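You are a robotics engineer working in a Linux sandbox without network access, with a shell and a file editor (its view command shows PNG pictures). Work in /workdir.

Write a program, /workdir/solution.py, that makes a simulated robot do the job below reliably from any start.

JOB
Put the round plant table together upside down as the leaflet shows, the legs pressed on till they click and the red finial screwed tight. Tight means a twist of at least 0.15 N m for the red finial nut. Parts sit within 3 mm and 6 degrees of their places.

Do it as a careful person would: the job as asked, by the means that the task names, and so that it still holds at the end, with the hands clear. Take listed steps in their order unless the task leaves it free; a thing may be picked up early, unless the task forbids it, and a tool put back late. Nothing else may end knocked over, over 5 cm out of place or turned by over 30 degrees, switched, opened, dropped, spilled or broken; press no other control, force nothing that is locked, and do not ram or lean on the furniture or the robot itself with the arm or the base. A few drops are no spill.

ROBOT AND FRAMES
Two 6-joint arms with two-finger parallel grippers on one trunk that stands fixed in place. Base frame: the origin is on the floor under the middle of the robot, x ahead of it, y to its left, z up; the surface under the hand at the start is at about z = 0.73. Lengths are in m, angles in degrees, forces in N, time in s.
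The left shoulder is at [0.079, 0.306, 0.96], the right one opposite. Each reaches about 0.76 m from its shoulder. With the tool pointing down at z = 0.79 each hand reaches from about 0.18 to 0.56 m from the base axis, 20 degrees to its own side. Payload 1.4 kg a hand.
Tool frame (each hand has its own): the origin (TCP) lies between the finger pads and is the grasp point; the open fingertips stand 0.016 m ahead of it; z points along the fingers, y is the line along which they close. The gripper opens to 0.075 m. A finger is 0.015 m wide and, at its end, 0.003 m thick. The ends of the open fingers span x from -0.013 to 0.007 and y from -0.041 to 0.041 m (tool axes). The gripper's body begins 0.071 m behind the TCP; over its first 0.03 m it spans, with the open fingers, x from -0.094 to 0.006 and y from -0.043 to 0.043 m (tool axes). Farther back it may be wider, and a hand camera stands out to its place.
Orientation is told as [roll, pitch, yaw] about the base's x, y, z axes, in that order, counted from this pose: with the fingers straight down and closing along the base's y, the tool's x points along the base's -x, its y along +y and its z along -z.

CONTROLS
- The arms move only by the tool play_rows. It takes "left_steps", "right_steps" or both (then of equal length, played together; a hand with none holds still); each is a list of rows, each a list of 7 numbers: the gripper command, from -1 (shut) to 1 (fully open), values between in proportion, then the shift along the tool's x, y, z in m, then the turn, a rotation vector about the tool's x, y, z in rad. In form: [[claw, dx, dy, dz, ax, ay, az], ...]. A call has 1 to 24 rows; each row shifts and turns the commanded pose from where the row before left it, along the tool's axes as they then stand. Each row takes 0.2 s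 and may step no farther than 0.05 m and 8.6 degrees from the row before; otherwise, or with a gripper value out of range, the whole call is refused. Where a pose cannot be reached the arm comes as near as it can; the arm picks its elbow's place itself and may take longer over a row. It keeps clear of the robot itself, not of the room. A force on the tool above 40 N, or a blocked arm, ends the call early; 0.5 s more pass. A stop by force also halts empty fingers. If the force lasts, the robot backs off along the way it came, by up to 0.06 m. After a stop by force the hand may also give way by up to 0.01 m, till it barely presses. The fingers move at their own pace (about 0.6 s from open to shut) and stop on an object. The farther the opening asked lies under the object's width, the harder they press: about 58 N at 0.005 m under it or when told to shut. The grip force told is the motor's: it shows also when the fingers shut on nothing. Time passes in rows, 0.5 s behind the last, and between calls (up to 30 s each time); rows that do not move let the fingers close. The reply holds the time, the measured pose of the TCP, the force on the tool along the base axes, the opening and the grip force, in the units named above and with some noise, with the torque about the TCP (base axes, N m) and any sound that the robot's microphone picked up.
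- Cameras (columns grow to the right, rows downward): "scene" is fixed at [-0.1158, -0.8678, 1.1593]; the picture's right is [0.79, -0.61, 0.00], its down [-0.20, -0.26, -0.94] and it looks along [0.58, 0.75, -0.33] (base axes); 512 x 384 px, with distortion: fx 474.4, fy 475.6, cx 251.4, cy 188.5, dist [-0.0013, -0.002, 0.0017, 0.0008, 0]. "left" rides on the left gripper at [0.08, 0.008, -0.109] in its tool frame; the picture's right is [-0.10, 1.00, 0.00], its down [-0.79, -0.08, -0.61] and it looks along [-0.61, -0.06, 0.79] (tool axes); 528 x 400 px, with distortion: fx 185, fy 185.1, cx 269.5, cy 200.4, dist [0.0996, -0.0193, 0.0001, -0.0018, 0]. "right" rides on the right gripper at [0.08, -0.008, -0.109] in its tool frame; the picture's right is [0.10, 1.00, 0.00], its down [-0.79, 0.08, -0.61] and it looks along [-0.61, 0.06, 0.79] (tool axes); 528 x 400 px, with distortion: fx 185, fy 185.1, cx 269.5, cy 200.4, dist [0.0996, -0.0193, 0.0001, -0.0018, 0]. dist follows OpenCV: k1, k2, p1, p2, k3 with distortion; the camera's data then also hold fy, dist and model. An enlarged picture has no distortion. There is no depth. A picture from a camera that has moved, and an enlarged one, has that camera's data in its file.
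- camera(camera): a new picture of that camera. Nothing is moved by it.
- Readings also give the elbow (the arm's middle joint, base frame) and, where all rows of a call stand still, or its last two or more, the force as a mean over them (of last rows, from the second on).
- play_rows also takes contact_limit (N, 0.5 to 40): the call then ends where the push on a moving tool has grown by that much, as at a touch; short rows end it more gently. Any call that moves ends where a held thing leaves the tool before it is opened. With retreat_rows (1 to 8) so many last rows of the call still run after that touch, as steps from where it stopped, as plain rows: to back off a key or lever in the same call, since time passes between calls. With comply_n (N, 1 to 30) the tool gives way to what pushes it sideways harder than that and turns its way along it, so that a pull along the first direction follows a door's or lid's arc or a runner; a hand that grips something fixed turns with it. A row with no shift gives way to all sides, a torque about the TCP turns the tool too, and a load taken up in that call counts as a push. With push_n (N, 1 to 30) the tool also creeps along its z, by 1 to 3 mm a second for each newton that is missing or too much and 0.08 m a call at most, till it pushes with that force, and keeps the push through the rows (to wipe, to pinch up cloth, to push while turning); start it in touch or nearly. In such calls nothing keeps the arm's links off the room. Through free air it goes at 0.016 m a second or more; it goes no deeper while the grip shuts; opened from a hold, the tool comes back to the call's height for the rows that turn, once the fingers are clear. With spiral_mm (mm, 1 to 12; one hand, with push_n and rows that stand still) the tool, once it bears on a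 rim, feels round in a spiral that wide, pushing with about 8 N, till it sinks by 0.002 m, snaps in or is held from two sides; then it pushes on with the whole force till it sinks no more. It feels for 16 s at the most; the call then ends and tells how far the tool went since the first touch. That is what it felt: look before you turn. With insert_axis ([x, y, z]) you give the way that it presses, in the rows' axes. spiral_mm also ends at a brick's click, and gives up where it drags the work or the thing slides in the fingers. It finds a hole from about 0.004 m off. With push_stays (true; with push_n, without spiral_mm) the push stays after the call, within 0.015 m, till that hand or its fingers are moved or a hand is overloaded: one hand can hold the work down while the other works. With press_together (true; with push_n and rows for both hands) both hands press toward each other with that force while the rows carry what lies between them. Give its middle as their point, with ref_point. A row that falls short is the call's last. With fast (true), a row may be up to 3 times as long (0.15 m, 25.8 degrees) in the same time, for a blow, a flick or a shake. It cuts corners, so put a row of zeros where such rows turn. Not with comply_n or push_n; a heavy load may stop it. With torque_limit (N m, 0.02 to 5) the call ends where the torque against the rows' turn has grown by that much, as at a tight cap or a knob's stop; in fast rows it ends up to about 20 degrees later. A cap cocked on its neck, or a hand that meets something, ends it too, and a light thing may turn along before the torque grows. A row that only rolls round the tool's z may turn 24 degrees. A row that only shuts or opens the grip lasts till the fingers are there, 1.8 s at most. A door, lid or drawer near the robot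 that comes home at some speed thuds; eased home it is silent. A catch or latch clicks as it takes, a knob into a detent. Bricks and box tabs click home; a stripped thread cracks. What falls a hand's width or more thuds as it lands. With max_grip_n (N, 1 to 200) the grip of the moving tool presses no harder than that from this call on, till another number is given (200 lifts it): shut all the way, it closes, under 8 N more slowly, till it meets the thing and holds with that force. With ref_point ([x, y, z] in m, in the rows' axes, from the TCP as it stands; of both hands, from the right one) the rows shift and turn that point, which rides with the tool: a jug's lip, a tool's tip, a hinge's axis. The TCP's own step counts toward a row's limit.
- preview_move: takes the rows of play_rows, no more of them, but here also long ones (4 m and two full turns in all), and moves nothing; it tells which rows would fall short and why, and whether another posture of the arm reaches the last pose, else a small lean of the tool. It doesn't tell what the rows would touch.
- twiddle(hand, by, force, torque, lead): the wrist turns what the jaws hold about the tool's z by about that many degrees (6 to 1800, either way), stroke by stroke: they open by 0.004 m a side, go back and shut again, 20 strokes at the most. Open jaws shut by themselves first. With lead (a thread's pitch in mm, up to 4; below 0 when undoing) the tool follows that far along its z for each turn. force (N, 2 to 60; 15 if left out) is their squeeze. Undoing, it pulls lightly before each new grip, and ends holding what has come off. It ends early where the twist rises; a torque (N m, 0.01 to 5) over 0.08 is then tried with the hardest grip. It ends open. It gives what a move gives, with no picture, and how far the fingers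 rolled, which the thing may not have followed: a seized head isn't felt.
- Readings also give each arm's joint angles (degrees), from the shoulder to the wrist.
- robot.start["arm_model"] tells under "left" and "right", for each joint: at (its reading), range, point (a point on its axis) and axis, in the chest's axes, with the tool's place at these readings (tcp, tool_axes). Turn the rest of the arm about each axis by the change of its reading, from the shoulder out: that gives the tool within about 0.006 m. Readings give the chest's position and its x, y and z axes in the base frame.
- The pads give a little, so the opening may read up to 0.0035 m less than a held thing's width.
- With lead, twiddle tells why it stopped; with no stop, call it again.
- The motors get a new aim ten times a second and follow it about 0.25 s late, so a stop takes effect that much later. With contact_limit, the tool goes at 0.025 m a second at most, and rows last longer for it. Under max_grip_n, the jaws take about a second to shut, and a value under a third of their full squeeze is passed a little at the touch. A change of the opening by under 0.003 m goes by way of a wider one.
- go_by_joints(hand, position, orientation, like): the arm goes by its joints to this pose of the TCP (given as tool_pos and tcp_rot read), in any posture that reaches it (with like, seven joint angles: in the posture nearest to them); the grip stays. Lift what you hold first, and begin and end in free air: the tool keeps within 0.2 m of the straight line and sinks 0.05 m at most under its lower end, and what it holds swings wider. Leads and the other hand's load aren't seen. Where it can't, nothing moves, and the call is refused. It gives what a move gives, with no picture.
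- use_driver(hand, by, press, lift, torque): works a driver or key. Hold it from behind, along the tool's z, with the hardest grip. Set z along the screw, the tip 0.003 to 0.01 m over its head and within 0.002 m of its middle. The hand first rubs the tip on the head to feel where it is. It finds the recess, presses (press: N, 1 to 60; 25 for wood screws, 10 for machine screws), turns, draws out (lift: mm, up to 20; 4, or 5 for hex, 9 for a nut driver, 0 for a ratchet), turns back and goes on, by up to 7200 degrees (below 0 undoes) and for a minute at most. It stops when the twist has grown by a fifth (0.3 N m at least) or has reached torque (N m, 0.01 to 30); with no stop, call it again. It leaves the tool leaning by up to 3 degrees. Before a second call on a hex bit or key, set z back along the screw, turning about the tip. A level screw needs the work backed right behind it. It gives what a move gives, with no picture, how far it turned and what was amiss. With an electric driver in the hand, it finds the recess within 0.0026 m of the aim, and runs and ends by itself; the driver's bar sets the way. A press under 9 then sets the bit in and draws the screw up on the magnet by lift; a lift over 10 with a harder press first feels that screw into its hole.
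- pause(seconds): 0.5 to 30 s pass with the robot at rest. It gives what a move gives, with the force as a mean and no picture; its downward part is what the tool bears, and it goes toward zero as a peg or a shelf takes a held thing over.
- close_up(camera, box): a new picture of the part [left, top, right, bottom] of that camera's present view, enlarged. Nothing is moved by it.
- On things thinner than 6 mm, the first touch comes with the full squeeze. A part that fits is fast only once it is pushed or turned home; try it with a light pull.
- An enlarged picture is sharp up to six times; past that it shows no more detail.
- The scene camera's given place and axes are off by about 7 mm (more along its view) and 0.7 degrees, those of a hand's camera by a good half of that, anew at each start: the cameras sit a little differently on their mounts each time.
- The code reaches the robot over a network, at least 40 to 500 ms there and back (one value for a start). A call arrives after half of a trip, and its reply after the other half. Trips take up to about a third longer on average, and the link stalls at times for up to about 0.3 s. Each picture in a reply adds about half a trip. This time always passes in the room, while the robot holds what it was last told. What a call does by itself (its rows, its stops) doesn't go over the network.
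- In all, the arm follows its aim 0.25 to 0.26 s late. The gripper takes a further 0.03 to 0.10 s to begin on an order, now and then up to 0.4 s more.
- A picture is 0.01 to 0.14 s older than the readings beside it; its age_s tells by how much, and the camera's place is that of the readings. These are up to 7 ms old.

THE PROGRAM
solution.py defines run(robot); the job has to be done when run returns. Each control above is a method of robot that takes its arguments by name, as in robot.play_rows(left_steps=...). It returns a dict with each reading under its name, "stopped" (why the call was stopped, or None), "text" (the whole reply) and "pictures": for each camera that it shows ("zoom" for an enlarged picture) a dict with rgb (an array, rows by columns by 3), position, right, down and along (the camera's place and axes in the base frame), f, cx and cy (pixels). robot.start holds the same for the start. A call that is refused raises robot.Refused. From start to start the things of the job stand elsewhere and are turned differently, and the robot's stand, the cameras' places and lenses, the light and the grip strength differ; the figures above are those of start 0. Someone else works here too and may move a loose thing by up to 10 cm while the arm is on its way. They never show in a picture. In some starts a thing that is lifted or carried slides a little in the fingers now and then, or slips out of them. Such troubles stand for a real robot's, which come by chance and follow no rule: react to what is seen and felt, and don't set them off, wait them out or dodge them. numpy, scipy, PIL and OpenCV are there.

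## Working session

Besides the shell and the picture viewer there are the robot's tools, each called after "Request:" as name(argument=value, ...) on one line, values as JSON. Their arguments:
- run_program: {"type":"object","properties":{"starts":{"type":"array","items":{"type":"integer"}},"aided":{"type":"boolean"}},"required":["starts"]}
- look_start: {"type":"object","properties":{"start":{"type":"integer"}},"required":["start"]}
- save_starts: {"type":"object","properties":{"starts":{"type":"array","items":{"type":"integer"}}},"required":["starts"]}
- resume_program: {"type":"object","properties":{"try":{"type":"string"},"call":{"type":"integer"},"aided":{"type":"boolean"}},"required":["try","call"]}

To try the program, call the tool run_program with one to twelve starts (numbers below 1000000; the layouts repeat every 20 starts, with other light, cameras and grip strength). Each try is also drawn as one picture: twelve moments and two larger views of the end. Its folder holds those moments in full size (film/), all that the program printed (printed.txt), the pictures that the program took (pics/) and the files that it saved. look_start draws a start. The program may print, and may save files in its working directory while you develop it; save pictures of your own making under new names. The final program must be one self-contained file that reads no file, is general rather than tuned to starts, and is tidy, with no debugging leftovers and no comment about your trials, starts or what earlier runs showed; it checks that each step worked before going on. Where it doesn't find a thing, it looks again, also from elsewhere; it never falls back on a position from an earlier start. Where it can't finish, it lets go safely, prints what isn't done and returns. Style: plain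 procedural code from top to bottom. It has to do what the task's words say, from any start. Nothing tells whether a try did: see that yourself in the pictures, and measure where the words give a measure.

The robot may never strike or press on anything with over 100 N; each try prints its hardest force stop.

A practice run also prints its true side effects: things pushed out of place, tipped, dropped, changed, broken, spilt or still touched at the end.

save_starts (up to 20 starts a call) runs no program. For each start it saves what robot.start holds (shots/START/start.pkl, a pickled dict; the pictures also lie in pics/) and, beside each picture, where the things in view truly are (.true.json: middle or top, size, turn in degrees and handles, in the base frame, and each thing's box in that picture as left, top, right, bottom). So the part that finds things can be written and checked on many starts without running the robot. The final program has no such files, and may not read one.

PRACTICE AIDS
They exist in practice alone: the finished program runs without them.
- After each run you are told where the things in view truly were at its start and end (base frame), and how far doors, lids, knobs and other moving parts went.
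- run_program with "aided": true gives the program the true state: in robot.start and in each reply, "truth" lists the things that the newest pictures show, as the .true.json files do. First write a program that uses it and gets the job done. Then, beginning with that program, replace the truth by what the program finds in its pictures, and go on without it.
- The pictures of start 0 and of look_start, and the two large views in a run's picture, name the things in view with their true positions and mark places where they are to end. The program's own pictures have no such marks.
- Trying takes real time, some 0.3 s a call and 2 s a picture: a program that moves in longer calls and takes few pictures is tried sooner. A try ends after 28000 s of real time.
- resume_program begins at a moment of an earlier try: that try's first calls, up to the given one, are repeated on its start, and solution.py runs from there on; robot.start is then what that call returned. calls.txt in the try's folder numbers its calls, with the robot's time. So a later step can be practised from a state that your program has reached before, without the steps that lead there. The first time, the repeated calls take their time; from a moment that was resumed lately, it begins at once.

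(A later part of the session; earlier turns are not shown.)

```bash
cd /workdir; cat src/f_find.py src/h_watch.py
```

```text
# -------------------------------------------------------------------------------------------- finding the loose parts

# Each material's colours lie on a line from its darkest to its brightest shade. An end of it is given as the logs of
# brightness, of red over green and of green over blue, where the table's top has TOP_COLOUR; the last number is the scatter.
TONES = dict(bench=((4.2, 0.225, 0.235), (5.5, 0.145, 0.155), 0.018), felt=((3.8, 0.03, 0.02), (5.3, 0, 0), 0.025),
             hand=((2.6, 0.125, 0.07), (5.6, 0.06, 0), 0.03), pine=((3.8, 0.3, 0.46), (5.4, 0.185, 0.225), 0.027),
             beech=((4.3, 0.31, 0.31), (5.4, 0.2, 0.17), 0.02), cherry=((4.0, 0.52, 0.46), (5.3, 0.34, 0.23), 0.038),
             walnut=((3.0, 0.45, 0.36), (4.85, 0.175, 0.05), 0.037), red=((3.1, 0.98, 0.39), (4.9, 0.66, 0.14), 0.07))
TOP_COLOUR = np.array([209, 167, 135])

AREA = np.array([(-0.25, -0.54), (0.39, 0.58)])
LOOSE = spread((6 * MM, 6 * MM, 3 * MM), (7 * DEG, 7 * DEG, 10 * DEG))


def colour_balance(world, view):
    """The gains that take out a camera's brightness and colour cast, learnt when it first sees the table's top."""
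    if view['camera'] not in world['gains']:
        rings = ring(np.array([[0.03], [0.07], [0.1]]), 0.016, np.arange(0, 360, 12) * DEG)
        points = apply(world['top']['T'], rings.reshape(-1, 3))
        points = points[in_sight(view, points, scenery(world))]
        if len(points) < 30:
            return world['gains'].get('scene', np.ones(3))
        world['gains'][view['camera']] = TOP_COLOUR / np.median(sample(view, project(view, points)[None])[0], axis=0)
    return world['gains'][view['camera']]


def material_maps(world, view):
    """For each material, a map from -1 to 1 of whether a pixel shows it; 0 where the robot or the leaflet is."""
    if 'maps' not in view:
        logs = np.log(cv2.GaussianBlur(view['rgb'], (0, 0), 0.7) * np.float32(colour_balance(world, view)) + 8)
        level, likely = logs.mean(-1), {}
        for name, (dark, bright, scatter) in TONES.items():
            nearest = level.clip(dark[0], bright[0])
            a, b = (logs[..., k - 1] - logs[..., k] - dark[k] - (nearest - dark[0]) / (bright[0] - dark[0])
                    * (bright[k] - dark[k]) for k in (1, 2))
            variance = scatter ** 2 + 1.5 * np.exp(-2 * level)
            squares = ((a + b) ** 2 / 6 + (a - b) ** 2) / variance + ((level - nearest) / 0.1) ** 2
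            likely[name] = (1 + squares / 8) ** -5 / variance
        pixels = np.stack(np.meshgrid(*[np.arange(1.5, size, 4) for size in view['size']]), -1)
        eye, rays = view['T'][:3, 3], pixel_rays(view, pixels)
        clear = cast(view['hands'] + world['fixtures'], eye, rays.reshape(-1, 3))[3].reshape(pixels.shape[:2]) < 0
        lands = eye + rays * ((eye[2] - BENCH_Z - 0.02) / np.maximum(-rays[..., 2:], 0.01))
        beyond = np.any(np.abs(apply(inverse(world['board']['T']), lands)[..., :2] - AREA.mean(0)) > np.ptp(AREA, axis=0) / 2, -1)
        clear, beyond = (cv2.resize(np.float32(mask), level.shape[::-1]) for mask in (clear, beyond))
        view['maps'] = {name: (2 * likely[name] / (sum(likely.values()) + 0.3) - 1) * clear
                        for name in set(MATERIALS.values())}
        # The floor has the colour of walnut: patches that lie mostly beyond the work area tell nothing.
        _, patches = cv2.connectedComponents(np.uint8(view['maps']['walnut'] > 0))
        floor = np.bincount(patches.ravel(), beyond.ravel()) > 0.5 * np.bincount(patches.ravel())
        view['maps']['walnut'][floor[patches] & (patches > 0)] = 0
    return view['maps']


def unexplained(world, view, material, bodies):
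    """A view's map of a material, blank where these bodies account for it or may hide it."""
    shown = material_maps(world, view)[material].copy()
    for body in bodies:
        alike = MATERIALS.get(body['kind'], 'beech') == material
        if alike or body is not world['top']:
            outline = cv2.convexHull(project(view, points_of(body)).clip(-999, 1999).round().astype(np.int32))
            covered = cv2.dilate(cv2.fillConvexPoly(np.zeros(shown.shape, np.uint8), outline, 1), np.ones((3, 3)))
            shown[(covered > 0) & ((shown < 0) | alike)] = 0
    return shown


def read_map(view, shown, pixels):
    columns, rows = np.moveaxis(pixels.round().clip(0, view['size'] - 1).astype(int), -1, 0)
    return shown[rows, columns] * in_frame(view, pixels)


def ground_under(world, points):
    """The points, set down on the bench, the board or the table's top."""
    local = apply(inverse(world['board']['T']), points)[..., :2]
    heights = BENCH_Z + BOARD_HEIGHT * np.all(np.abs(local) < (0.15, 0.4), -1) + 16 * MM * (length(local) < 0.115)
    return points * [1, 1, 0] + heights[..., None] * Z


def bench_grid(world, spacing):
    """Points on the board and on the bench round it."""
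    grid = np.meshgrid(np.arange(*AREA[:, 0], spacing), np.arange(*AREA[:, 1], spacing), [0])
    return ground_under(world, apply(world['board']['T'], np.stack(grid, -1).reshape(-1, 3)))


def shown_area(view, T, kind):
    """About how large a part looks from a camera, in square metres, for one pose or many."""
    size = np.ptp(POINTS[kind], axis=0)
    way = unit(np.einsum('...ji,...j->...i', T[..., :3, :3], T[..., :3, 3] - view['T'][:3, 3]))
    if kind in ROUND:
        way = np.stack([length(way[..., :2]), 0 * way[..., 1], 0.8 * way[..., 2]], -1)
    return np.abs(way) @ (size.prod() / size)


def colour_gain(views, maps, kind, poses, count=40):
    """For each pose of a part, how much of its colour it would explain in the views, less where it is not shown."""
    few = POINTS[kind][np.random.default_rng(0).permutation(len(POINTS[kind]))[:count]]
    points = spread_out(poses, MIDDLES[kind] + (0.75 if kind in SMALL else 0.92) * (few - MIDDLES[kind]))
    return sum(np.maximum(read_map(view, shown, project(view, points)).mean(1), -0.5) * shown_area(view, poses, kind)
               * np.minimum(resolution(view, poses[:, :3, 3]), 1.0) for view, shown in zip(views, maps))


def propose_poses(views, maps, grid, kind, stance):
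    """Poses in which a part, resting on the grid in this stance, would cover its own colour in the views."""
    up, raised = stance
    flat = shifted(resting_pose(kind, up, 0), raised * MM * Z)
    count = 1 if kind in ROUND and up[2] else int(length(apply(flat, POINTS[kind])[:, :2]).max() / 0.0025)
    yaws = np.arange(count * (2 if kind == 'leg' and not up[2] else 1)) * np.pi / count
    middles = grid + apply(flat, MIDDLES[kind])
    shown = [read_map(view, cv2.dilate(shown, np.ones((3, 3))), project(view, middles)) for view, shown in zip(views, maps)]
    spots = grid[np.sum(shown, 0) > 0.3]
    poses = np.tile(np.array([pose(rotation=turn(yaw * Z)) @ flat for yaw in yaws]), (len(spots), 1, 1))
    poses[:, :3, 3] += np.repeat(spots, len(yaws), 0)
    for probes, kept in ((8, 8000), (40, 1200), (120, 1200)):
        gain = colour_gain(views, maps, kind, poses, probes)
        poses = poses[np.argsort(-gain)[:min(kept, np.sum(gain > 0))]]
    return poses


def hole_support(views, part, others):
    """Above zero where the holes that should show in this pose do look dark, below zero where they don't."""
    total, angles = 0.0, np.linspace(0, 2 * np.pi, 12, endpoint=False)
    for view, solid in itertools.product(views, part['solids']):
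        if solid['paint'] == PAINT['hole']:
            rings = apply(part['T'], solid['middle'] + ring(solid['radii'][1] * np.array([[0.55], [1.5]]), 0.0, angles))
            pixels, eye = project(view, rings), view['T'][:3, 3]
            _, _, paint, owner = cast([part] + others + view['hands'], eye, unit(rings[0] - eye))
            if np.all((paint == PAINT['hole']) & (owner == 0) & in_frame(view, pixels)):
                inside, around = np.median(sample(view, pixels).mean(-1), axis=1) + 5
                width = length(pixels[1] - pixels[1].mean(0)).min()
                total += np.clip((np.log(around / inside) - 0.13) / 0.1, -1, 1) * np.clip((width - 1.5) / 3, 0, 1)
    return total


def stud_support(world, view, part, others):
    """Above zero where brass gleams at a stretcher's middle just if it should in this pose, else below zero."""
    spot = apply(part['T'], 12.5 * MM * Z)
    if MATERIALS[part['kind']] != 'cherry' or not in_sight(view, spot[None], others)[0]:
        return 0.0
    disc = spot + ring(np.sqrt(np.arange(2, 64, 4))[:, None] * MM, 0.0, np.arange(24) * 15 * DEG) @ view['T'][:3, :3].T
    colours = sample(view, project(view, disc)).clip(0, 255)
    brass = (np.log(colours * colour_balance(world, view) + 8) @ [-1, 2, -1] > 0.2) | (colours.min(-1) > 225)
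    due = -1 if part['kind'] == 'upper' else 1 if part['T'][:3, 2] @ unit(view['T'][:3, 3] - spot) > -0.3 else -0.5
    return due * np.clip(brass.mean() / 0.04 - 1, -1, 1) * np.clip(resolution(view, spot) - 0.5, 0, 1)


def judge(world, views, part, others):
    """Marks a fitted part: how much of it is in sight, whether its colour fills it, and ends at its outline."""
    material, middle = MATERIALS[part['kind']], middle_of(part)
    inner, filled, spilt = middle + 0.85 * (points_of(part) - middle), [[0]], [[0]]
    for view in views:
        filled.append(read_map(view, material_maps(world, view)[material], project(view, inner[in_sight(view, inner, others)])))
        edges = visible_edges(view, [part], others + view['hands'], 4)
        shown = unexplained(world, view, material, [body for body in others if body.get('kind') in POINTS])
        own = np.isin(edges['paint'], [solid['paint'] for solid in part['solids']]) @ [1, -1]
        beside = edges['pixels'] + own[:, None] * edges['normals'] * (2 + 2 * resolution(view, middle))
        spilt.append(read_map(view, shown, beside[own != 0]) > 0.3)
    part.update(seen=max(map(len, filled)) / len(inner), colour=np.concatenate(filled).mean(),
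                spill=np.concatenate(spilt).mean(), holes=hole_support(views, part, others))
    part['merit'] = (part['share'] + 0.3 * (part['creases'] + part['colour']) - part['spill'] + 0.25 * part['holes']
                     + 0.04 * is_flat(part) + 0.4 * sum(stud_support(world, view, part, others) for view in views))
    coloured = part['colour'] > 0 or material == 'beech' and part['share'] > 0.72 and part['count'] > 60
    part['good'] = part['share'] - part['spill'] > 0.55 and part['count'] > 6 and coloured and part['seen'] > 0.35
    return part


def fit_part(world, views, part, information, reach, others):
    """A copy of the part with its pose fitted to the views, from within reach (m) of where it is thought to be."""
    centre = pose(MIDDLES[part['kind']])
    views = [view for view in views if in_frame(view, project(view, points_of(part))).any()]
    steps = search_steps(reach / MM * max([resolution(view, middle_of(part)) for view in views], default=0))
    fit = fit_pose(views, [part], others, part['T'] @ centre, information, steps[:1] + steps)
    return judge(world, views, make_body(part['kind'], fit['T'] @ inverse(centre), share=fit['share'], count=fit['count'],
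                                         creases=fit['creases']), others)


def settled(part, others):
    """The pose in which a part comes to rest on what is under it, if its middle stays over the same spot."""
    middle, R, skin = middle_of(part), part['T'][:3, :3], SKINS[part['kind']] - MIDDLES[part['kind']]
    half = int(length(skin).max() / MM) + 2
    eye, steps = middle + 5 * Z, np.arange(-half, half + 1) * MM
    rays = unit(np.stack(np.meshgrid(steps, steps, [-5], indexing='ij'), -1).reshape(-1, 3))
    under = [dict(body, solids=[solid for solid in body['solids'] if solid['paint'] != PAINT['dowel']]) for body in others
             if body.get('kind') in ('board', 'top') or body.get('kind') in KIT and middle_of(body)[2] < middle[2] - 6 * MM]
    ground = np.maximum(eye[2] + cast(under, eye, rays)[0] * rays[:, 2], BENCH_Z).reshape(len(steps), -1)
    # Close to a step in the ground, either height may be the right one.
    low, high, height = cv2.erode(ground / MM, np.ones((5, 5))), cv2.dilate(ground / MM, np.ones((3, 3))), middle[2] / MM
    for limit in np.array([12, 12, 12, 8, 6, 4, 2, 1]) * DEG:
        points = skin @ R.T / MM
        cells = tuple((points[:, :2].round().astype(int) + half).T)
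        needed = np.clip(height + points[:, 2] - 0.3, low[cells], high[cells]) - points[:, 2]
        near = np.argsort(-needed - limit * length(points[:, :2]))[:400]
        rates = np.column_stack([np.ones(len(near)), points[near, 1], -points[near, 0]])
        height, *tilt = linprog([1, 0, 0], -rates, -needed[near], bounds=[(None, None)] + [(-limit, limit)] * 2).x
        R = turn([*tilt, 0]) @ R
        if length(tilt) < 0.3 * DEG:
            break
    return pose((*middle[:2], height * MM), R) @ pose(-MIDDLES[part['kind']])


def is_flat(part):
    return np.abs(part['T'][2, :3]).max() > np.cos(2.5 * DEG)


def freedom(part):
    """How well the pose of a resting part is known from a rough guess; one that leans has more play than a flat one."""
    tilt = (1 if is_flat(part) else 7 if part['kind'] in ROUND else 3) * DEG
    return spread((6 * MM, 6 * MM, MM), (tilt, tilt, 10 * DEG))


def fit_resting(world, views, part, information, others):
    """Fits a part as it is guessed, and once more after letting it come to rest; the first fit has to be plainly better."""
    first = fit_part(world, views, part, information, 0.007, others)
    rested = dict(first, T=settled(first, others))
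    first['merit'] -= np.interp(abs(middle_of(rested) - middle_of(first))[2], (MM, 4 * MM), (0.02, 0.12))
    return max(first, fit_part(world, views, rested, freedom(rested), 0.004, others), key=lambda fit: fit['merit'])


def missing_kinds(world):
    return [kind for kind, count in KIT.items() if sum(part['kind'] == kind for part in world['parts']) < count]


def find_parts(world, views):
    """Adds those missing parts that the views show, the plainest first."""
    for at in LEG_PEGS:
        guess = make_body('leg', world['board']['T'] @ pose(np.array([*at, 9]) * MM))
        if 'leg' in missing_kinds(world) and distances(resting_parts(world), middle_of(guess)) > 0.013:
            fit = fit_part(world, views, guess, spread(2 * MM, DEG), 0.004, scenery(world))
            note('peg', *[fit[k] for k in ('good', 'share', 'count', 'colour', 'spill', 'seen')])  # DEV
            world['parts'] += [dict(fit, measured=True)] * int(fit['good'])
    for material in sorted({MATERIALS[kind] for kind in missing_kinds(world)}):
        maps = [unexplained(world, view, material, resting_parts(world) + [world['top']]) for view in views]
        groups = [dict(kind=kind, poses=propose_poses(views, maps, bench_grid(world, 5 * MM), kind, stance))
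                  for kind in missing_kinds(world) if MATERIALS[kind] == material for stance in STANCES[kind]]
        for _ in range(20):
            for group in groups:
                group['gain'] = colour_gain(views, maps, group['kind'], group['poses'])
                group['middles'] = spread_out(group['poses'], MIDDLES[group['kind']][None])[:, 0]
            groups = [group for group in groups if group['kind'] in missing_kinds(world)
                      and np.any(group['gain'] > 0.07 * np.sort(np.ptp(POINTS[group['kind']], axis=0))[1:].prod())]
            if not groups:
                break
            first = max(groups, key=lambda group: group['gain'].max())
            spot, fits = first['middles'][first['gain'].argmax()], []
            for group in groups:
                gain = group['gain'] * (length(group['middles'] - spot) < 0.02) / first['gain'].max()
                if gain.max() > 0.7:
                    guess = make_body(group['kind'], group['poses'][gain.argmax()])
                    fits.append(fit_resting(world, views, guess, freedom(guess), scenery(world)))
                    group['poses'] = group['poses'][length(group['middles'] - spot) > 0.012]
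            best = max(fits, key=lambda fit: fit['good'] + fit['merit'])
            refuted = any(other['kind'] == best['kind'] and length(middle_of(other) - middle_of(best)) < 0.01
                          for other in world['mistaken'])
            note('find', best['kind'], best['T'], *[best[k] for k in ('good', 'share', 'count', 'colour', 'spill', 'seen', 'holes')])  # DEV
            if best['good'] and not refuted:
                world['parts'].append(best)
                maps = [unexplained(world, view, material, resting_parts(world) + [world['top']]) for view in views]


def find_leaflet(world, views):
    """Notes the leaflet on its easel behind the board as an obstacle; unseen, it is taken to stand at the board."""
    fits = []
    for y, x in itertools.product((0, -0.06, 0.06, -0.13, 0.13), (0.22, 0.18, 0.27)):
        T = world['board']['T'] @ pose((x, y, 0))
        fits.append(fit_pose(views, [dict(solids=LEAFLET, T=T)], scenery(world), T,
                             spread((0.03, 0.03, 0.001), (0.002, 0.002, 6 * DEG)), [24, 12, 6, 3]))
        if fits[-1]['share'] > 0.75:
            break
    best = max(fits, key=lambda fit: fit['share'])
    note('leaflet', inverse(world['board']['T']) @ best['T'], best['share'], len(fits))  # DEV
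    T = best['T'] if best['share'] > 0.4 else world['board']['T'] @ pose(0.19 * X)
    world['fixtures'].append(dict(solids=EASEL, T=T, berth=2 * MM))


def sight_quality(eyes, points):
    """From 0 to 1, how well a hand's camera tells what lies at the points: near and from above is best."""
    rays = points - eyes
    return np.clip(0.3 / length(rays), 0, 1) ** 2 * np.clip(0.3 - unit(rays)[..., 2], 0, 1)


def vantage(world, arm, points, worth):
    """The posture in which the arm's camera sees the points best, and its worth: worth(qualities) rates a view."""
    postures = world['random'].uniform((-90, -35, -50, 65, -45, -90), (90, 65, 55, 135, 45, 90), (3000, 6)) * DEG
    postures[:, 3] -= postures[:, 1] + postures[:, 2]
    postures = postures[room_in_joints(postures) > 3 * DEG]
    postures = postures[hand_pose(arm, postures)[:, 2, 3] > BENCH_Z + (0.2 if 'leg' in missing_kinds(world) else 0.1)]
    cameras = hand_pose(arm, postures) @ arm['mount']
    right, down, along = np.moveaxis(spread_out(inverse(cameras), points), -1, 0)
    framed = (np.abs(right) < along) & (down > -0.8 * along) & (down < np.clip(np.abs(right) - 0.4 * along, -0.2 * along, 0.2 * along))
    qualities = framed * (along > 0.1) * sight_quality(cameras[:, None, :3, 3], points)
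    ease = 1 - 0.25 * length((postures - arm['angles']) * LEVERS)
    best = np.argsort(-worth(qualities) * ease)[:150]
    best = best[clearance(arm, postures[best], carried_points(arm), obstacles(world, arm)) > 0.02][:12]
    for k in best:
        rays = points - cameras[k, :3, 3]
        qualities[k] *= cast(without(obstacles(world, arm), *world['unknown']), cameras[k, :3, 3], unit(rays))[0] > length(rays) - 0.03
    return max(((worth(qualities[k]) * ease[k], postures[k]) for k in best), key=lambda pair: pair[0], default=(0, None))


# ------------------------------------------------------------------------------------ keeping track of the loose parts

def loose_parts(world):
    return [part for part in resting_parts(world) if 'place' not in part]


def drop_views(world):
    """Discards the pictures that the search goes by, since things have moved."""
    world.update(views=[], mistaken=[])


def forget(world, part):
    """Strikes a part that is not where it was thought to be: either it has been moved, or it never was there."""
    note('forget', part['kind'], part['T'], 'measured' in part)  # DEV
    world.update(parts=without(world['parts'], part), mistaken=world['mistaken'] + [part])
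    if 'measured' in part:
        drop_views(world)


def has_gone(world, view, part):
    """Whether a view plainly shows the part's place without the part."""
    inner, others = middle_of(part) + 0.7 * (points_of(part) - middle_of(part)), without(scenery(world), part)
    seen = in_sight(view, inner, others)
    shown = read_map(view, material_maps(world, view)[MATERIALS[part['kind']]], project(view, inner[seen]))
    return (seen.mean() > 0.7 and resolution(view, middle_of(part)) > 0.5 and shown.mean() < -0.7
            and fit_part(world, [view], part, spread(3 * MM, 2 * DEG), 0.004, others)['share'] < 0.55)


def observe(world, arm):
    """Takes a picture with a hand's camera, finds the hand by it and brings the list of loose parts up to date."""
    view = look(world, arm['name'])
    if locate_hand(world, arm, [view]):
        for part in loose_parts(world):
            if has_gone(world, view, part):
                forget(world, part)
        world['views'] = world['views'][-9:] + [view]
    return view


def go_and_look(world, points, worth):
    """Observes the points from the best place that a hand's camera can get to; tells the arm, if there is one."""
    offers = [(*vantage(world, arm, points, worth), arm) for arm in world['arms'].values()]
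    for value, goal, arm in sorted(offers, key=lambda offer: -offer[0]):
        with suppress(Setback):
            if value:
                travel(world, arm, goal, None if arm['held'] else 0.02)
                observe(world, arm)
                return arm


def tilted(part, vector):
    """A copy of the part, turned about its middle."""
    centre = pose(MIDDLES[part['kind']])
    return dict(part, T=nudged(part['T'] @ centre, np.concatenate([[0, 0, 0], vector])) @ inverse(centre))


def rivals(world, view, part, others):
    """Other poses that a part may have near its own: those that its colour suggests, and leaning ones."""
    kind, steps = part['kind'], np.arange(-45, 46, 3) * MM
    grid = ground_under(world, middle_of(part) + np.stack(np.meshgrid(steps, steps, [0]), -1).reshape(-1, 3))
    shown = unexplained(world, view, MATERIALS[kind], [body for body in others if body.get('kind') in POINTS])
    found = [make_body(kind, T) for stance in STANCES[kind] for T in propose_poses([view], [shown], grid, kind, stance)[:1]]
    if kind in SMALL:
        leans = [*ring(30 * DEG, 0.0, np.arange(4) * 90 * DEG), *ring(90 * DEG, 0.0, np.arange(4) * 45 * DEG)]
        return found + [tilted(first, lean) for first in found[:1] for lean in leans]
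    return found + [tilted(first, lean * DEG * first['T'][:3, 0]) for first in found[:1] for lean in (-15, 15)]


def surroundings(part, margin):
    return points_of(part) + margin * unit(points_of(part) - middle_of(part))


def measure_part(world, view, part):
    """The best fit of a resting part in a close view, from near where it is thought to be."""
    others = without(scenery(world), part)

    def likelihood(fit):
        return fit['merit'] + 0.04 * fit['T'][:3, 2] @ part['T'][:3, 2] - length(middle_of(fit) - middle_of(part))

    fits = [fit_resting(world, [view], part, freedom(part), others)]
    if fits[0]['share'] - fits[0]['spill'] < 0.88 or not fits[0]['good'] or fits[0]['seen'] < 0.95:
        for guess in [part] + rivals(world, view, part, others):
            fits += [fit_resting(world, [view], guess, information, others) for information in (freedom(guess), LOOSE)]
    best = max(fits, key=lambda fit: likelihood(fit) - 0.4 * min(fit['holes'], 0))
    # The outline alone tells neither which side is up nor one stretcher from the other.
    alike = [tilted(best, np.pi * best['T'][:3, 0])]
    if part['kind'] in TWINS and not any(other['kind'] in TWINS for other in landmarks(world)):
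        alike += [make_body(TWINS[part['kind']], guess['T']) for guess in (best, alike[0])]
    fits += [fit_resting(world, [view], guess, freedom(guess), others) for guess in alike]
    best = max(fits, key=likelihood)
    note('examine', part['kind'], part['T'], '->', best['kind'], best['T'], *[best[k] for k in ('good', 'share', 'count', 'colour', 'spill', 'seen', 'holes')], [f['merit'] for f in fits])  # DEV
    keep(world, 'examine', view, part=dict(part), best=best)  # DEV
    return best


def is_listed(world, part):
    return any(part is other for other in world['parts'])


def examine(world, arm, part):
    """Measures a loose part closely from where the hand stands, and tells if it is there."""
    if not is_listed(world, part):
        return False
    view = look(world, arm['name'], surroundings(part, 0.012))
    locate_hand(world, arm, [view])
    fit = measure_part(world, view, part)
    if fit['good']:
        for other in loose_parts(world):
            if other['kind'] == fit['kind'] != part['kind']:
                other.update(make_body(part['kind'], other['T']))
        part.update(fit, measured=True)
    return fit['good']


def review(world, part):
    """Measures a loose part from where a hand stands or else from where it is seen best; strikes it if it is not there."""
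    points = points_of(part)[::4]

    def quality(arm):
        view = place_view(world, dict(world['lenses'][arm['name']]))
        seen = in_sight(view, points, without(scenery(world), part))
        return sight_quality(view['T'][:3, 3], middle_of(part)) * (seen.mean() > 0.9)

    arm = max(world['arms'].values(), key=quality)
    if not is_listed(world, part) or quality(arm) > 0.4 and examine(world, arm, part):
        return
    arm = go_and_look(world, points, lambda seen: seen.mean(-1) + seen.min(-1)) or arm
    if is_listed(world, part) and not examine(world, arm, part):
        forget(world, part)


def search(world, kinds):
    """Looks the bench over from ever new places till all parts of these kinds are found or no view is worth taking."""
    cells = bench_grid(world, 0.035) + 0.012 * Z
    cells = cells[distances(world['fixtures'], cells + 0.04 * Z) > 0]
    near = np.all(np.abs(apply(inverse(world['board']['T']), cells))[:, :2] < (0.22, 0.47), 1)
    weights, known = np.where(near, 1.0, 0.25), np.zeros(len(cells))
    for _ in range(14):
        if not any(view['camera'] == 'scene' for view in world['views']):
            for arm in world['arms'].values():
                observe(world, arm)
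            world['views'].append(look(world, 'scene'))
        for view in world['views']:
            if view['camera'] != 'scene':
                known = np.maximum(known, in_sight(view, cells, scenery(world)) * sight_quality(view['T'][:3, 3], cells))
        find_parts(world, world['views'])
        unseen = [box('hand', (-200, 300), (-480, 480), (0, 166))]
        world['unknown'] = [dict(solids=unseen, T=world['board']['T'])] * ('leg' in missing_kinds(world))
        for part in [part for part in loose_parts(world) if 'measured' not in part]:
            review(world, part)
        note('search', missing_kinds(world))  # DEV
        if not set(kinds) & set(missing_kinds(world)):
            break
        if not go_and_look(world, cells, lambda seen: np.maximum(seen - 0.8 * known, 0) ** 2 @ weights):
            break
    world['unknown'] = []
    drop_views(world)
```

```bash
cd /workdir; cat src/b_shapes.py; cat t27.py; cat t26.py; ls; ls runs 2>/dev/null | tail -3
```

```text
# ------------------------------------------------------------------------------------------ the kit and the hands

BENCH_Z = 0.73
BOARD_HEIGHT = 9 * MM
CORNERS = [(60, 60), (-60, 60), (-60, -60), (60, -60)]
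RAIL_DOWELS = [at for a in (-28, 28) for b in (-60, 60) for at in ((a, b), (b, a))]
LEG_PEGS = [(85, y) for y in (169, 231, 293, 355)]
TENON_SPAN = 60 * np.sqrt(2)
STRETCHER_ARMS = [box('cherry', (side * 12.5, side * 99), (-12, 12), (0, 12)) for side in (-1, 1)] + [
    hole(5.2, (side * TENON_SPAN, 0), z) for side in (-1, 1) for z in (0, 12)]

SOLIDS = dict(
    board=[box('pine', (-149.8, 149.8), (-400, 400), (0, 8)), box('felt', (-149.8, 149.8), (-400, 400), (8, 9))]
    + [box('pine', (121, 130.6), (-15.7, 15.7), (9, 17), yaw * DEG) for yaw in (45, 135, 225, 315)]
    + [box('pine', (x - 3.9, x + 3.9), (y - 19.9, y + 19.9), (9, 14))
       for x in (34.2, 56.2, 94.2, 116.2) for y in (-205, -330)]
    + [box('pine', (x - 11.8, x + 11.8), (y - 4.8, y + 4.8), (9, 16.8)) for x in (-100, -35) for y in (-210, -320)]
    + [lathe('dowel', [(4.4, 9), (4.4, 21)], at) for at in LEG_PEGS],
    top=[lathe('beech', [(113, 0), (120, 3), (120, 10), (113, 16)])]
    + [lathe('dowel', [(4.9, 16), (4.9, 30.3), (3.6, 32)], at) for at in CORNERS]
    + [lathe('dowel', [(2.9, 16), (2.9, 24.6), (1.9, 26)], at) for at in RAIL_DOWELS],
    rail=[box('walnut', (-45.5, 45.5), (-6.5, 6.5), (0, 30)), hole(3.5, (-28, 0), 0), hole(3.5, (28, 0), 0)],
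    leg=[lathe('beech', [(13.4, 0), (13.5, 34), (10, 37), (10, 40), (13.4, 44), (13.5, 47), (10.5, 51), (13, 64),
                         (12.5, 80), (9, 121), (12, 126), (12, 135)]),
         lathe('beech', [(4.5, 135), (4.5, 154.2), (2.7, 156)]), hole(5.3, (0, 0), 0)],
    lower=STRETCHER_ARMS + [box('cherry', (-12.5, 12.5), (-12, 12), (0, 6)),
                            lathe('brass', [(2.9, 6), (2.9, 18), (2.1, 19)])],
    upper=STRETCHER_ARMS + [box('cherry', (-12.5, 12.5), (-12, 12), (6, 12)), hole(3.7, (0, 0), 6),
                            hole(3.7, (0, 0), 12)],
    nut=[lathe('red', [(10.5, 0), (12.5, 2), (12.5, 12), (9, 16), (4, 18)]), hole(3.6, (0, 0), 0)],
    foot=[lathe('walnut', [(10, 0), (14, 4.4), (14, 14.4), (11, 19.6)]), hole(4.9, (0, 0), 0)])


LEAFLET = [hull('paper', [(x + back, y, z) for x, z in ((0, 0), (152, 263)) for back in (0, 3) for y in (-214, 214)])]
EASEL = [hull('paper', [(x, y, z) for x, z in ((0, 0), (152, 263), (165, 263), (165, 0)) for y in (-214, 214)])]
STAND = [box('hand', (-100, 162), (-430, 430), (782, 850))]


def finger(side):
    """One finger, with its pad in the plane y = 0 of the tool, from slices of (z, back x, inner y, outer y)."""
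    slices = [(15.5, -6.2, -0.2, 2.6), (-10.9, -28.6, 0.7, 7.5), (-40, -55, 2.6, 19.8), (-52, -92, 3.4, 24.8),
              (-68, -92, 3.4, 24.8)]
    return [hull('hand', [(x, side * y, z) for z, back, *ys in pair for x in (back, 6.5) for y in ys])
            for pair in zip(slices, slices[1:])]


def surface_points(solids, spacing):
    """Points all over the surface of these solids, corners and edges first."""
    points = []
    for solid in solids:
        if 'planes' in solid:
            points += [solid['corners'], along_lines(solid['edges'], spacing / 2)[0]]
            steps = np.linspace(0, 1, 2 + int(4 * solid['reach'] / spacing))
            shares = np.array([(a, b, 1 - a - b) for a in steps for b in steps if a + b <= 1])
            points += list(shares @ solid['corners'][ConvexHull(solid['corners']).simplices])
        else:
            profile = np.column_stack([solid['radii'], solid['heights']])
            for radius, height in [*profile, *along_lines(np.stack([profile[:-1], profile[1:]], 1), spacing)[0]]:
                angles = np.linspace(0, 2 * np.pi, 4 + int(10 * radius / spacing), endpoint=False)
                points.append(solid['foot'] + ring(radius, height, angles))
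    points, kept = np.vstack(points), []
    while len(points):
        kept.append(points[0])
        points = points[length(points - points[0]) > 0.75 * spacing]
    return np.array(kept)


FINGERS = {side: finger(side) for side in (-1, 1)}
PALM = [box('hand', (-93, 6), (-42, 42), (-88, -62)), box('hand', (-92, -70), (-15, 15), (-108, -88)),
        lathe('hand', [(29, -198), (29, -88)], (-44, 0))]
CAMERA_BOOM = [lathe('hand', [(11, -139), (19, -125), (19, -119), (11, -105)], (85, 0)),
               box('hand', (-15, 70), (-6, 6), (-128, -117))]
FINGER_POINTS = {side: np.vstack([solids[0]['corners'], surface_points(solids[:1], 6 * MM),
                                  surface_points(solids[1:], 13 * MM)]) for side, solids in FINGERS.items()}
PALM_POINTS = surface_points(PALM, 20 * MM)
BOOM_POINTS = surface_points(CAMERA_BOOM, 13 * MM)
POINTS = {kind: surface_points([s for s in solids if s['paint'] != PAINT['hole']], 8 * MM)
          for kind, solids in SOLIDS.items() if kind not in ('board', 'top')}
POINTS['top'] = ring(0.12, np.array([[0], [0.014]]), np.arange(0, 360, 10) * DEG).reshape(-1, 3)
SKINS = {kind: surface_points(SOLIDS[kind], 3.5 * MM) for kind in POINTS if kind != 'top'}
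MIDDLES = {kind: (points[:, 2].max() / 2) * Z for kind, points in POINTS.items()}
KIT = dict(rail=4, leg=4, lower=1, upper=1, nut=1, foot=4)
MATERIALS = dict(rail='walnut', leg='beech', lower='cherry', upper='cherry', nut='red', foot='walnut')
SMALL = ('nut', 'foot')
ROUND = ('leg',) + SMALL
TWINS = dict(lower='upper', upper='lower')

# How a loose part may rest, as far as its rough outline tells: its axis that points up, and its height (mm).
STANCES = dict(rail=[(Z, 0), (Y, 0), (X, 0), (Z, 6), (Y, 6)], leg=[(Z, 0), (X, 0)], nut=[(Z, 0)], foot=[(Z, 0)],
               lower=[(Z, 0), (Z, 7), (Y, 0)], upper=[(Z, 0), (Z, 7), (Y, 0)])


def make_body(kind, T, **more):
    return dict(kind=kind, solids=SOLIDS[kind], T=T, **more)


def middle_of(part):
    return apply(part['T'], MIDDLES[part['kind']])


def points_of(part):
    return apply(part['T'], POINTS[part['kind']])


def resting_pose(kind, up, yaw):
    """The pose of a part that rests on the plane z = 0 with its middle over the origin."""
    R = turn(yaw * Z) @ (turn(np.pi * X) if up[2] < 0 else swing(up, Z))
    return pose(-R @ MIDDLES[kind] - ((POINTS[kind] - MIDDLES[kind]) @ up).min() * Z, R)


def hand_bodies(T, opening):
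    fingers = [dict(solids=FINGERS[side], T=T @ pose(side * opening / 2 * Y)) for side in (-1, 1)]
    return fingers + [dict(solids=PALM, T=T)]
from dev import *
import dev, multiprocessing as mp
K=pickle.load(open('exam.pkl','rb'));dev.keep=lambda *a,**k:0
def setup(k):
    k['scenery'][0]['solids']=SOLIDS['board'];part=k['part'];S=[part if b.get('kind')==part['kind'] and np.allclose(b['T'],part['T']) else b for b in k['scenery']]
    w=dict(gains=k['gains'],board=S[0],top=S[1],fixtures=S[2:4],random=np.random.default_rng(0),parts=S[4:],arms={})
    return w,dict(k['view'],rgb=np.float32(cv2.imdecode(k['view']['rgb'],1))),part
def score(k,f):
    t=k['truth'];ok=f['good']
    if t is None: return (9*ok,'%s FALSE part, accepted=%s'%(k['name'],ok)+' %s share %.2f col %.2f spill %.2f'%(f['kind'],f['share'],f['colour'],f['spill']))
    e=length(middle_of(f)-t['c'])/MM;tl=np.arccos(np.clip(f['T'][2,2],-1,1))/DEG
    dy=0 if f['kind'] in ROUND or abs(f['T'][2,0])>0.9 else (np.arctan2(f['T'][1,0],f['T'][0,0])/DEG-t['yaw']+90)%180-90
    return (max(e/3,abs(tl-t['tilt'])/(7 if f['kind'] in ROUND else 4),abs(dy)/3,9*(not ok)),'%s %s e%.1f tilt %.0f/%d dyaw %.0f share %.2f col %.2f spill %.2f seen %.2f holes %.1f %s'%(k['name'],f['kind'],e,tl,t['tilt'],dy,f['share'],f['colour'],f['spill'],f['seen'],f['holes'],'' if ok else 'REJ'))
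def one(i):
    k=K[i];t=time.process_time()
    f=k['best'] if sys.argv[1]=='old' else measure_part(*setup(k))
    return score(k,f)+(time.process_time()-t,)
if __name__=='__main__':
    if sys.argv[1]=='show':
        ims=[];ECHO[0]=True
        for n in sys.argv[2:]:
            k=[k for k in K if k['name']==n][0];w,v,p=setup(k);f=measure_part(w,v,p);print(score(k,f)[1],k['truth'] and fmt(k['truth']['c']))
            ims.append(overlay(v,[f],without(scenery(w),p)+v['hands'],sc=1,sp=3,gain=1.4))
        save(ims,min(3,len(ims)))
    else:
        I=[i for i,k in enumerate(K) if sys.argv[1]!='hard' or k['name']>'17' and k['part']['kind']!='leg']
        R=mp.Pool(2).map(one,I,4);s=np.array([r[0] for r in R])
        print(len(R),'bad',(s>1).sum(),'very',(s>2).sum(),'median %.2f'%np.median(s),'time %.1f'%np.mean([r[2] for r in R]))
        for r in R:
            if r[0]>float((sys.argv+[1])[2]): print(r[1])
from dev import *
# collects the examine views with their truth
out=[]
for f in sorted(glob.glob('runs/*/kept.pkl')):
    f=os.path.dirname(f)
    if f<'runs/013': continue
    st,log=pickle.load(open(f+'/log.pkl','rb'))
    if 'truth' not in st or not any(t['name'].endswith('table top') for t in things(st)): continue
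    for k in pickle.load(open(f+'/kept.pkl','rb')):
        if k['tag']!='examine': continue
        kind=k['part']['kind'];D=k['scenery'][0]['T']@inverse(true_board(things(st)))
        tr=[dict(t,c=apply(D,t['centre'])) for t in things(log[k['call']-1][2])+things(log[k['call']-2][2]) if KIND.get(t['name'])==kind]
        t=min(tr,key=lambda t:length(t['c']-middle_of(k['part'])),default=None)
        if t and length(t['c']-middle_of(k['part']))>0.035: t=None
        out.append(dict(k,truth=t,name=f[6:].replace('_start',':')+':%d'%k['call']))
pickle.dump(out,open('exam.pkl','wb'));print(len(out))
W.pkl
build.py
dev.py
e1.py
e2.py
e3.py
e4.py
e5.py
e6.py
e7.py
ed.py
exam.pkl
grid.py
kin.py
kv.py
m1.py
m10.py
m11.py
m12.py
m2.py
m3.py
m4.py
m5.py
m6.py
m7.py
m8.py
m9.py
main.py
mk.sh
mont.py
n.sh
pics
resume.txt
rs.sh
runs
shots
solution.py
src
src_013
src_017
src_018
start0
t1.py
t10.py
t11.py
t12.py
t13.py
t14.py
t15.py
t16.py
t17.py
t18.py
t19.py
t2.py
t20.py
t21.py
t22.py
t23.py
t24.py
t25.py
t26.py
t27.py
t28.py
t29.py
t3.py
t30.py
t31.py
t32.py
t33.py
t34.py
t35.py
t36.py
t4.py
t5.py
t6.py
t7.py
t8.py
t9.py
tab.py
v
x13.pkl
019_start5
019_start9
020_start19
```

```bash
cd /workdir; export OMP_NUM_THREADS=1; python3 t26.py; cat dev.py | head -60; grep -n "def hole" -A8 src/a_geom.py; grep -n "def cast" -A40 src/a_geom.py | head -70
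```

```text
296
import glob,pickle,time,sys,json
import os
if os.path.exists("/workdir/v/m.png"): os.remove("/workdir/v/m.png")
exec(compile(''.join(open(f).read() for f in sorted(glob.glob('/workdir/src/[a-y]_*.py'))),'/workdir/build.py','exec'))
open('/workdir/build.py','w').write(''.join(open(f).read() for f in sorted(glob.glob('/workdir/src/[a-y]_*.py'))))
np.set_printoptions(precision=2,suppress=True,linewidth=200)
KIND={'walnut apron rail':'rail','walnut bun foot':'foot','stretcher with the stud':'lower','stretcher with the middle hole':'upper','turned table leg':'leg','red finial nut':'nut','round plant table top':'top'}
def things(r):
    t=r['truth']; return t['things'] if isinstance(t,dict) else t
def true_board(tr):
    t=([t for t in tr if t['name'].endswith('table top')]+[dict(centre=[.405,-.09],yaw=-90)])[0]
    return pose([*t['centre'][:2],0.73],turn(Z*(t['yaw']+90)*DEG))
def tw(t): return np.r_[t[:3]/MM,t[3:]/DEG]
def overlay(view,bodies,others=[],sc=2,sp=3,gain=1):
    im=cv2.resize(np.clip(view['rgb'][:,:,::-1]*gain,0,255).astype(np.uint8),None,fx=sc,fy=sc,interpolation=cv2.INTER_CUBIC)
    e=visible_edges(view,bodies,others,sp)
    for p,o in zip(e['pixels'],e['outline']):
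        p=np.round((p+0.5)*sc-0.5).astype(int); im[p[1],p[0]]=(0,255,0) if o else (255,0,255)
    return im
def save(ims,n=3,name='v/m.png'):
    H=max(i.shape[0] for i in ims); W=max(i.shape[1] for i in ims)
    o=[cv2.copyMakeBorder(i,0,H-i.shape[0],0,W-i.shape[1],0) for i in ims]
    while len(o)%n: o.append(o[0]*0)
    cv2.imwrite('/workdir/'+name,np.vstack([np.hstack(o[i:i+n]) for i in range(0,len(o),n)]))
def tool(r,h):
    a=np.array(r[h+'_tcp_rot'])*DEG
    return pose(r[h+'_tool_pos'],turn(a[2]*Z)@turn(a[1]*Y)@turn(a[0]*X)@np.diag([-1.,1,-1]))
import types
def truths(s):
    out=[]
    for c in ('scene','left','right'):
        for t in json.load(open(f'/workdir/shots/{s}/pics/000_{c}.true.json'))['things']:
            if t['name'] in KIND and not any(o['centre']==t['centre'] for o in out): out.append(t)
    return out
def start_world(s):
    st=pickle.load(open(f'/workdir/shots/{s}/start.pkl','rb'))
    w=make_world(types.SimpleNamespace(start=st));get_bearings(w);return w
HALF=dict(rail=15,foot=9.8,nut=9,leg=78,lower=9.5,upper=6)
def true_bodies(tr,w=None):
    D=np.eye(4) if w is None else w['board']['T']@inverse(true_board(tr));out=[]
    for t in tr:
        k=KIND.get(t['name'],'top')
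        if k=='top': continue
        tilt=t.get('tilt',0);R=turn(t['yaw']*DEG*Z)@turn((tilt if tilt>80 else 0)*DEG*X)
        out.append(make_body(k,D@pose(t['centre'],R)@pose(-HALF[k]*MM*Z),tilt=tilt))
    return out
def mapim(w,v):
    m=material_maps(w,v);im=np.zeros(v['rgb'].shape)
    for n,c in dict(walnut=(0,255,0),red=(0,0,255),cherry=(255,0,255),beech=(255,200,100)).items(): im+=((m[n]+1)/2*(m[n]!=0))[...,None]*c
    im[m['red']==0]=60
    return im.clip(0,255).astype(np.uint8)
def load_world(f):
    w=pickle.load(open(f,'rb'))
    for v in w['views']: v['rgb']=np.float32(v['rgb'])
    return w
def compare(w,s):
    P=true_bodies(truths(s%20),w);out=[];used=[]
    for p in P:
        c=[q for q in w['parts'] if q['kind']==p['kind']]
        q=min(c,key=lambda q:length(middle_of(q)-middle_of(p)),default=None)
124:def hole(radius_mm, at_mm, height_mm):
125-    """The mouth of a hole, as a dark disc in a level face."""
126-    return lathe('hole', [(radius_mm, height_mm - 0.03), (radius_mm, height_mm + 0.03)], at_mm)
127-
128-
129-def ray_hits(solid, eye, rays):
130-    """Distance to a solid along each ray (inf for a miss), and the normal there."""
131-    each = np.arange(len(rays))
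132-    if 'planes' in solid:
158:def cast(bodies, eye, rays):
159-    """What each ray meets first: distance, normal, paint and the body's index (-1: the bench)."""
160-    depth, normal = np.full(len(rays), 9.0), np.tile(Z, (len(rays), 1))
161-    paint, owner = np.full(len(rays), PAINT['bench']), np.full(len(rays), -1)
162-    for index, body in enumerate(bodies):
163-        R = body['T'][:3, :3]
164-        local_eye, local_rays = (eye - body['T'][:3, 3]) @ R, rays @ R
165-        for solid in body['solids']:
166-            to = solid['middle'] - local_eye
167-            tangent = to @ to - solid['reach'] ** 2
168-            near = np.flatnonzero(local_rays @ to > (np.sqrt(tangent) if tangent > 0 else -9))
169-            if len(near):
170-                t, n = ray_hits(solid, local_eye, local_rays[near])
171-                first = t < depth[near]
172-                near = near[first]
173-                depth[near], normal[near], paint[near], owner[near] = t[first], n[first] @ R.T, solid['paint'], index
174-    return depth, normal, paint, owner
175-
176-
177-def solid_distance(solid, points):
178-    """About how far points lie outside a solid; below zero inside."""
179-    if 'planes' in solid:
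180-        return (points @ solid['planes'][:, :3].T + solid['planes'][:, 3]).max(-1)
181-    heights, z = solid['heights'], points[..., 2]
182-    side = length((points - solid['foot'])[..., :2]) - np.interp(z, heights[1:-1], solid['radii'][1:-1])
183-    ends = np.maximum(heights[0] - z, z - heights[-1])
184-    return np.where((side > 0) & (ends > 0), np.hypot(side, ends), np.maximum(side, ends))
185-
186-
187-def along_lines(lines, spacing):
188-    """Evenly spaced points on line segments, with their directions."""
189-    spans = lines[:, 1] - lines[:, 0]
190-    counts = np.round(length(spans) / spacing + 0.2).astype(int)
191-    which = np.repeat(np.arange(len(lines)), counts)
192-    share = (np.arange(len(which)) - np.repeat(np.cumsum(counts) - counts, counts) + 0.5) / counts[which]
193-    return lines[which, 0] + share[:, None] * spans[which], unit(spans)[which]
194-
195-
196-def ring(radius, height, angles):
197-    return np.stack(np.broadcast_arrays(radius * np.cos(angles), radius * np.sin(angles), height), -1)
198-
```

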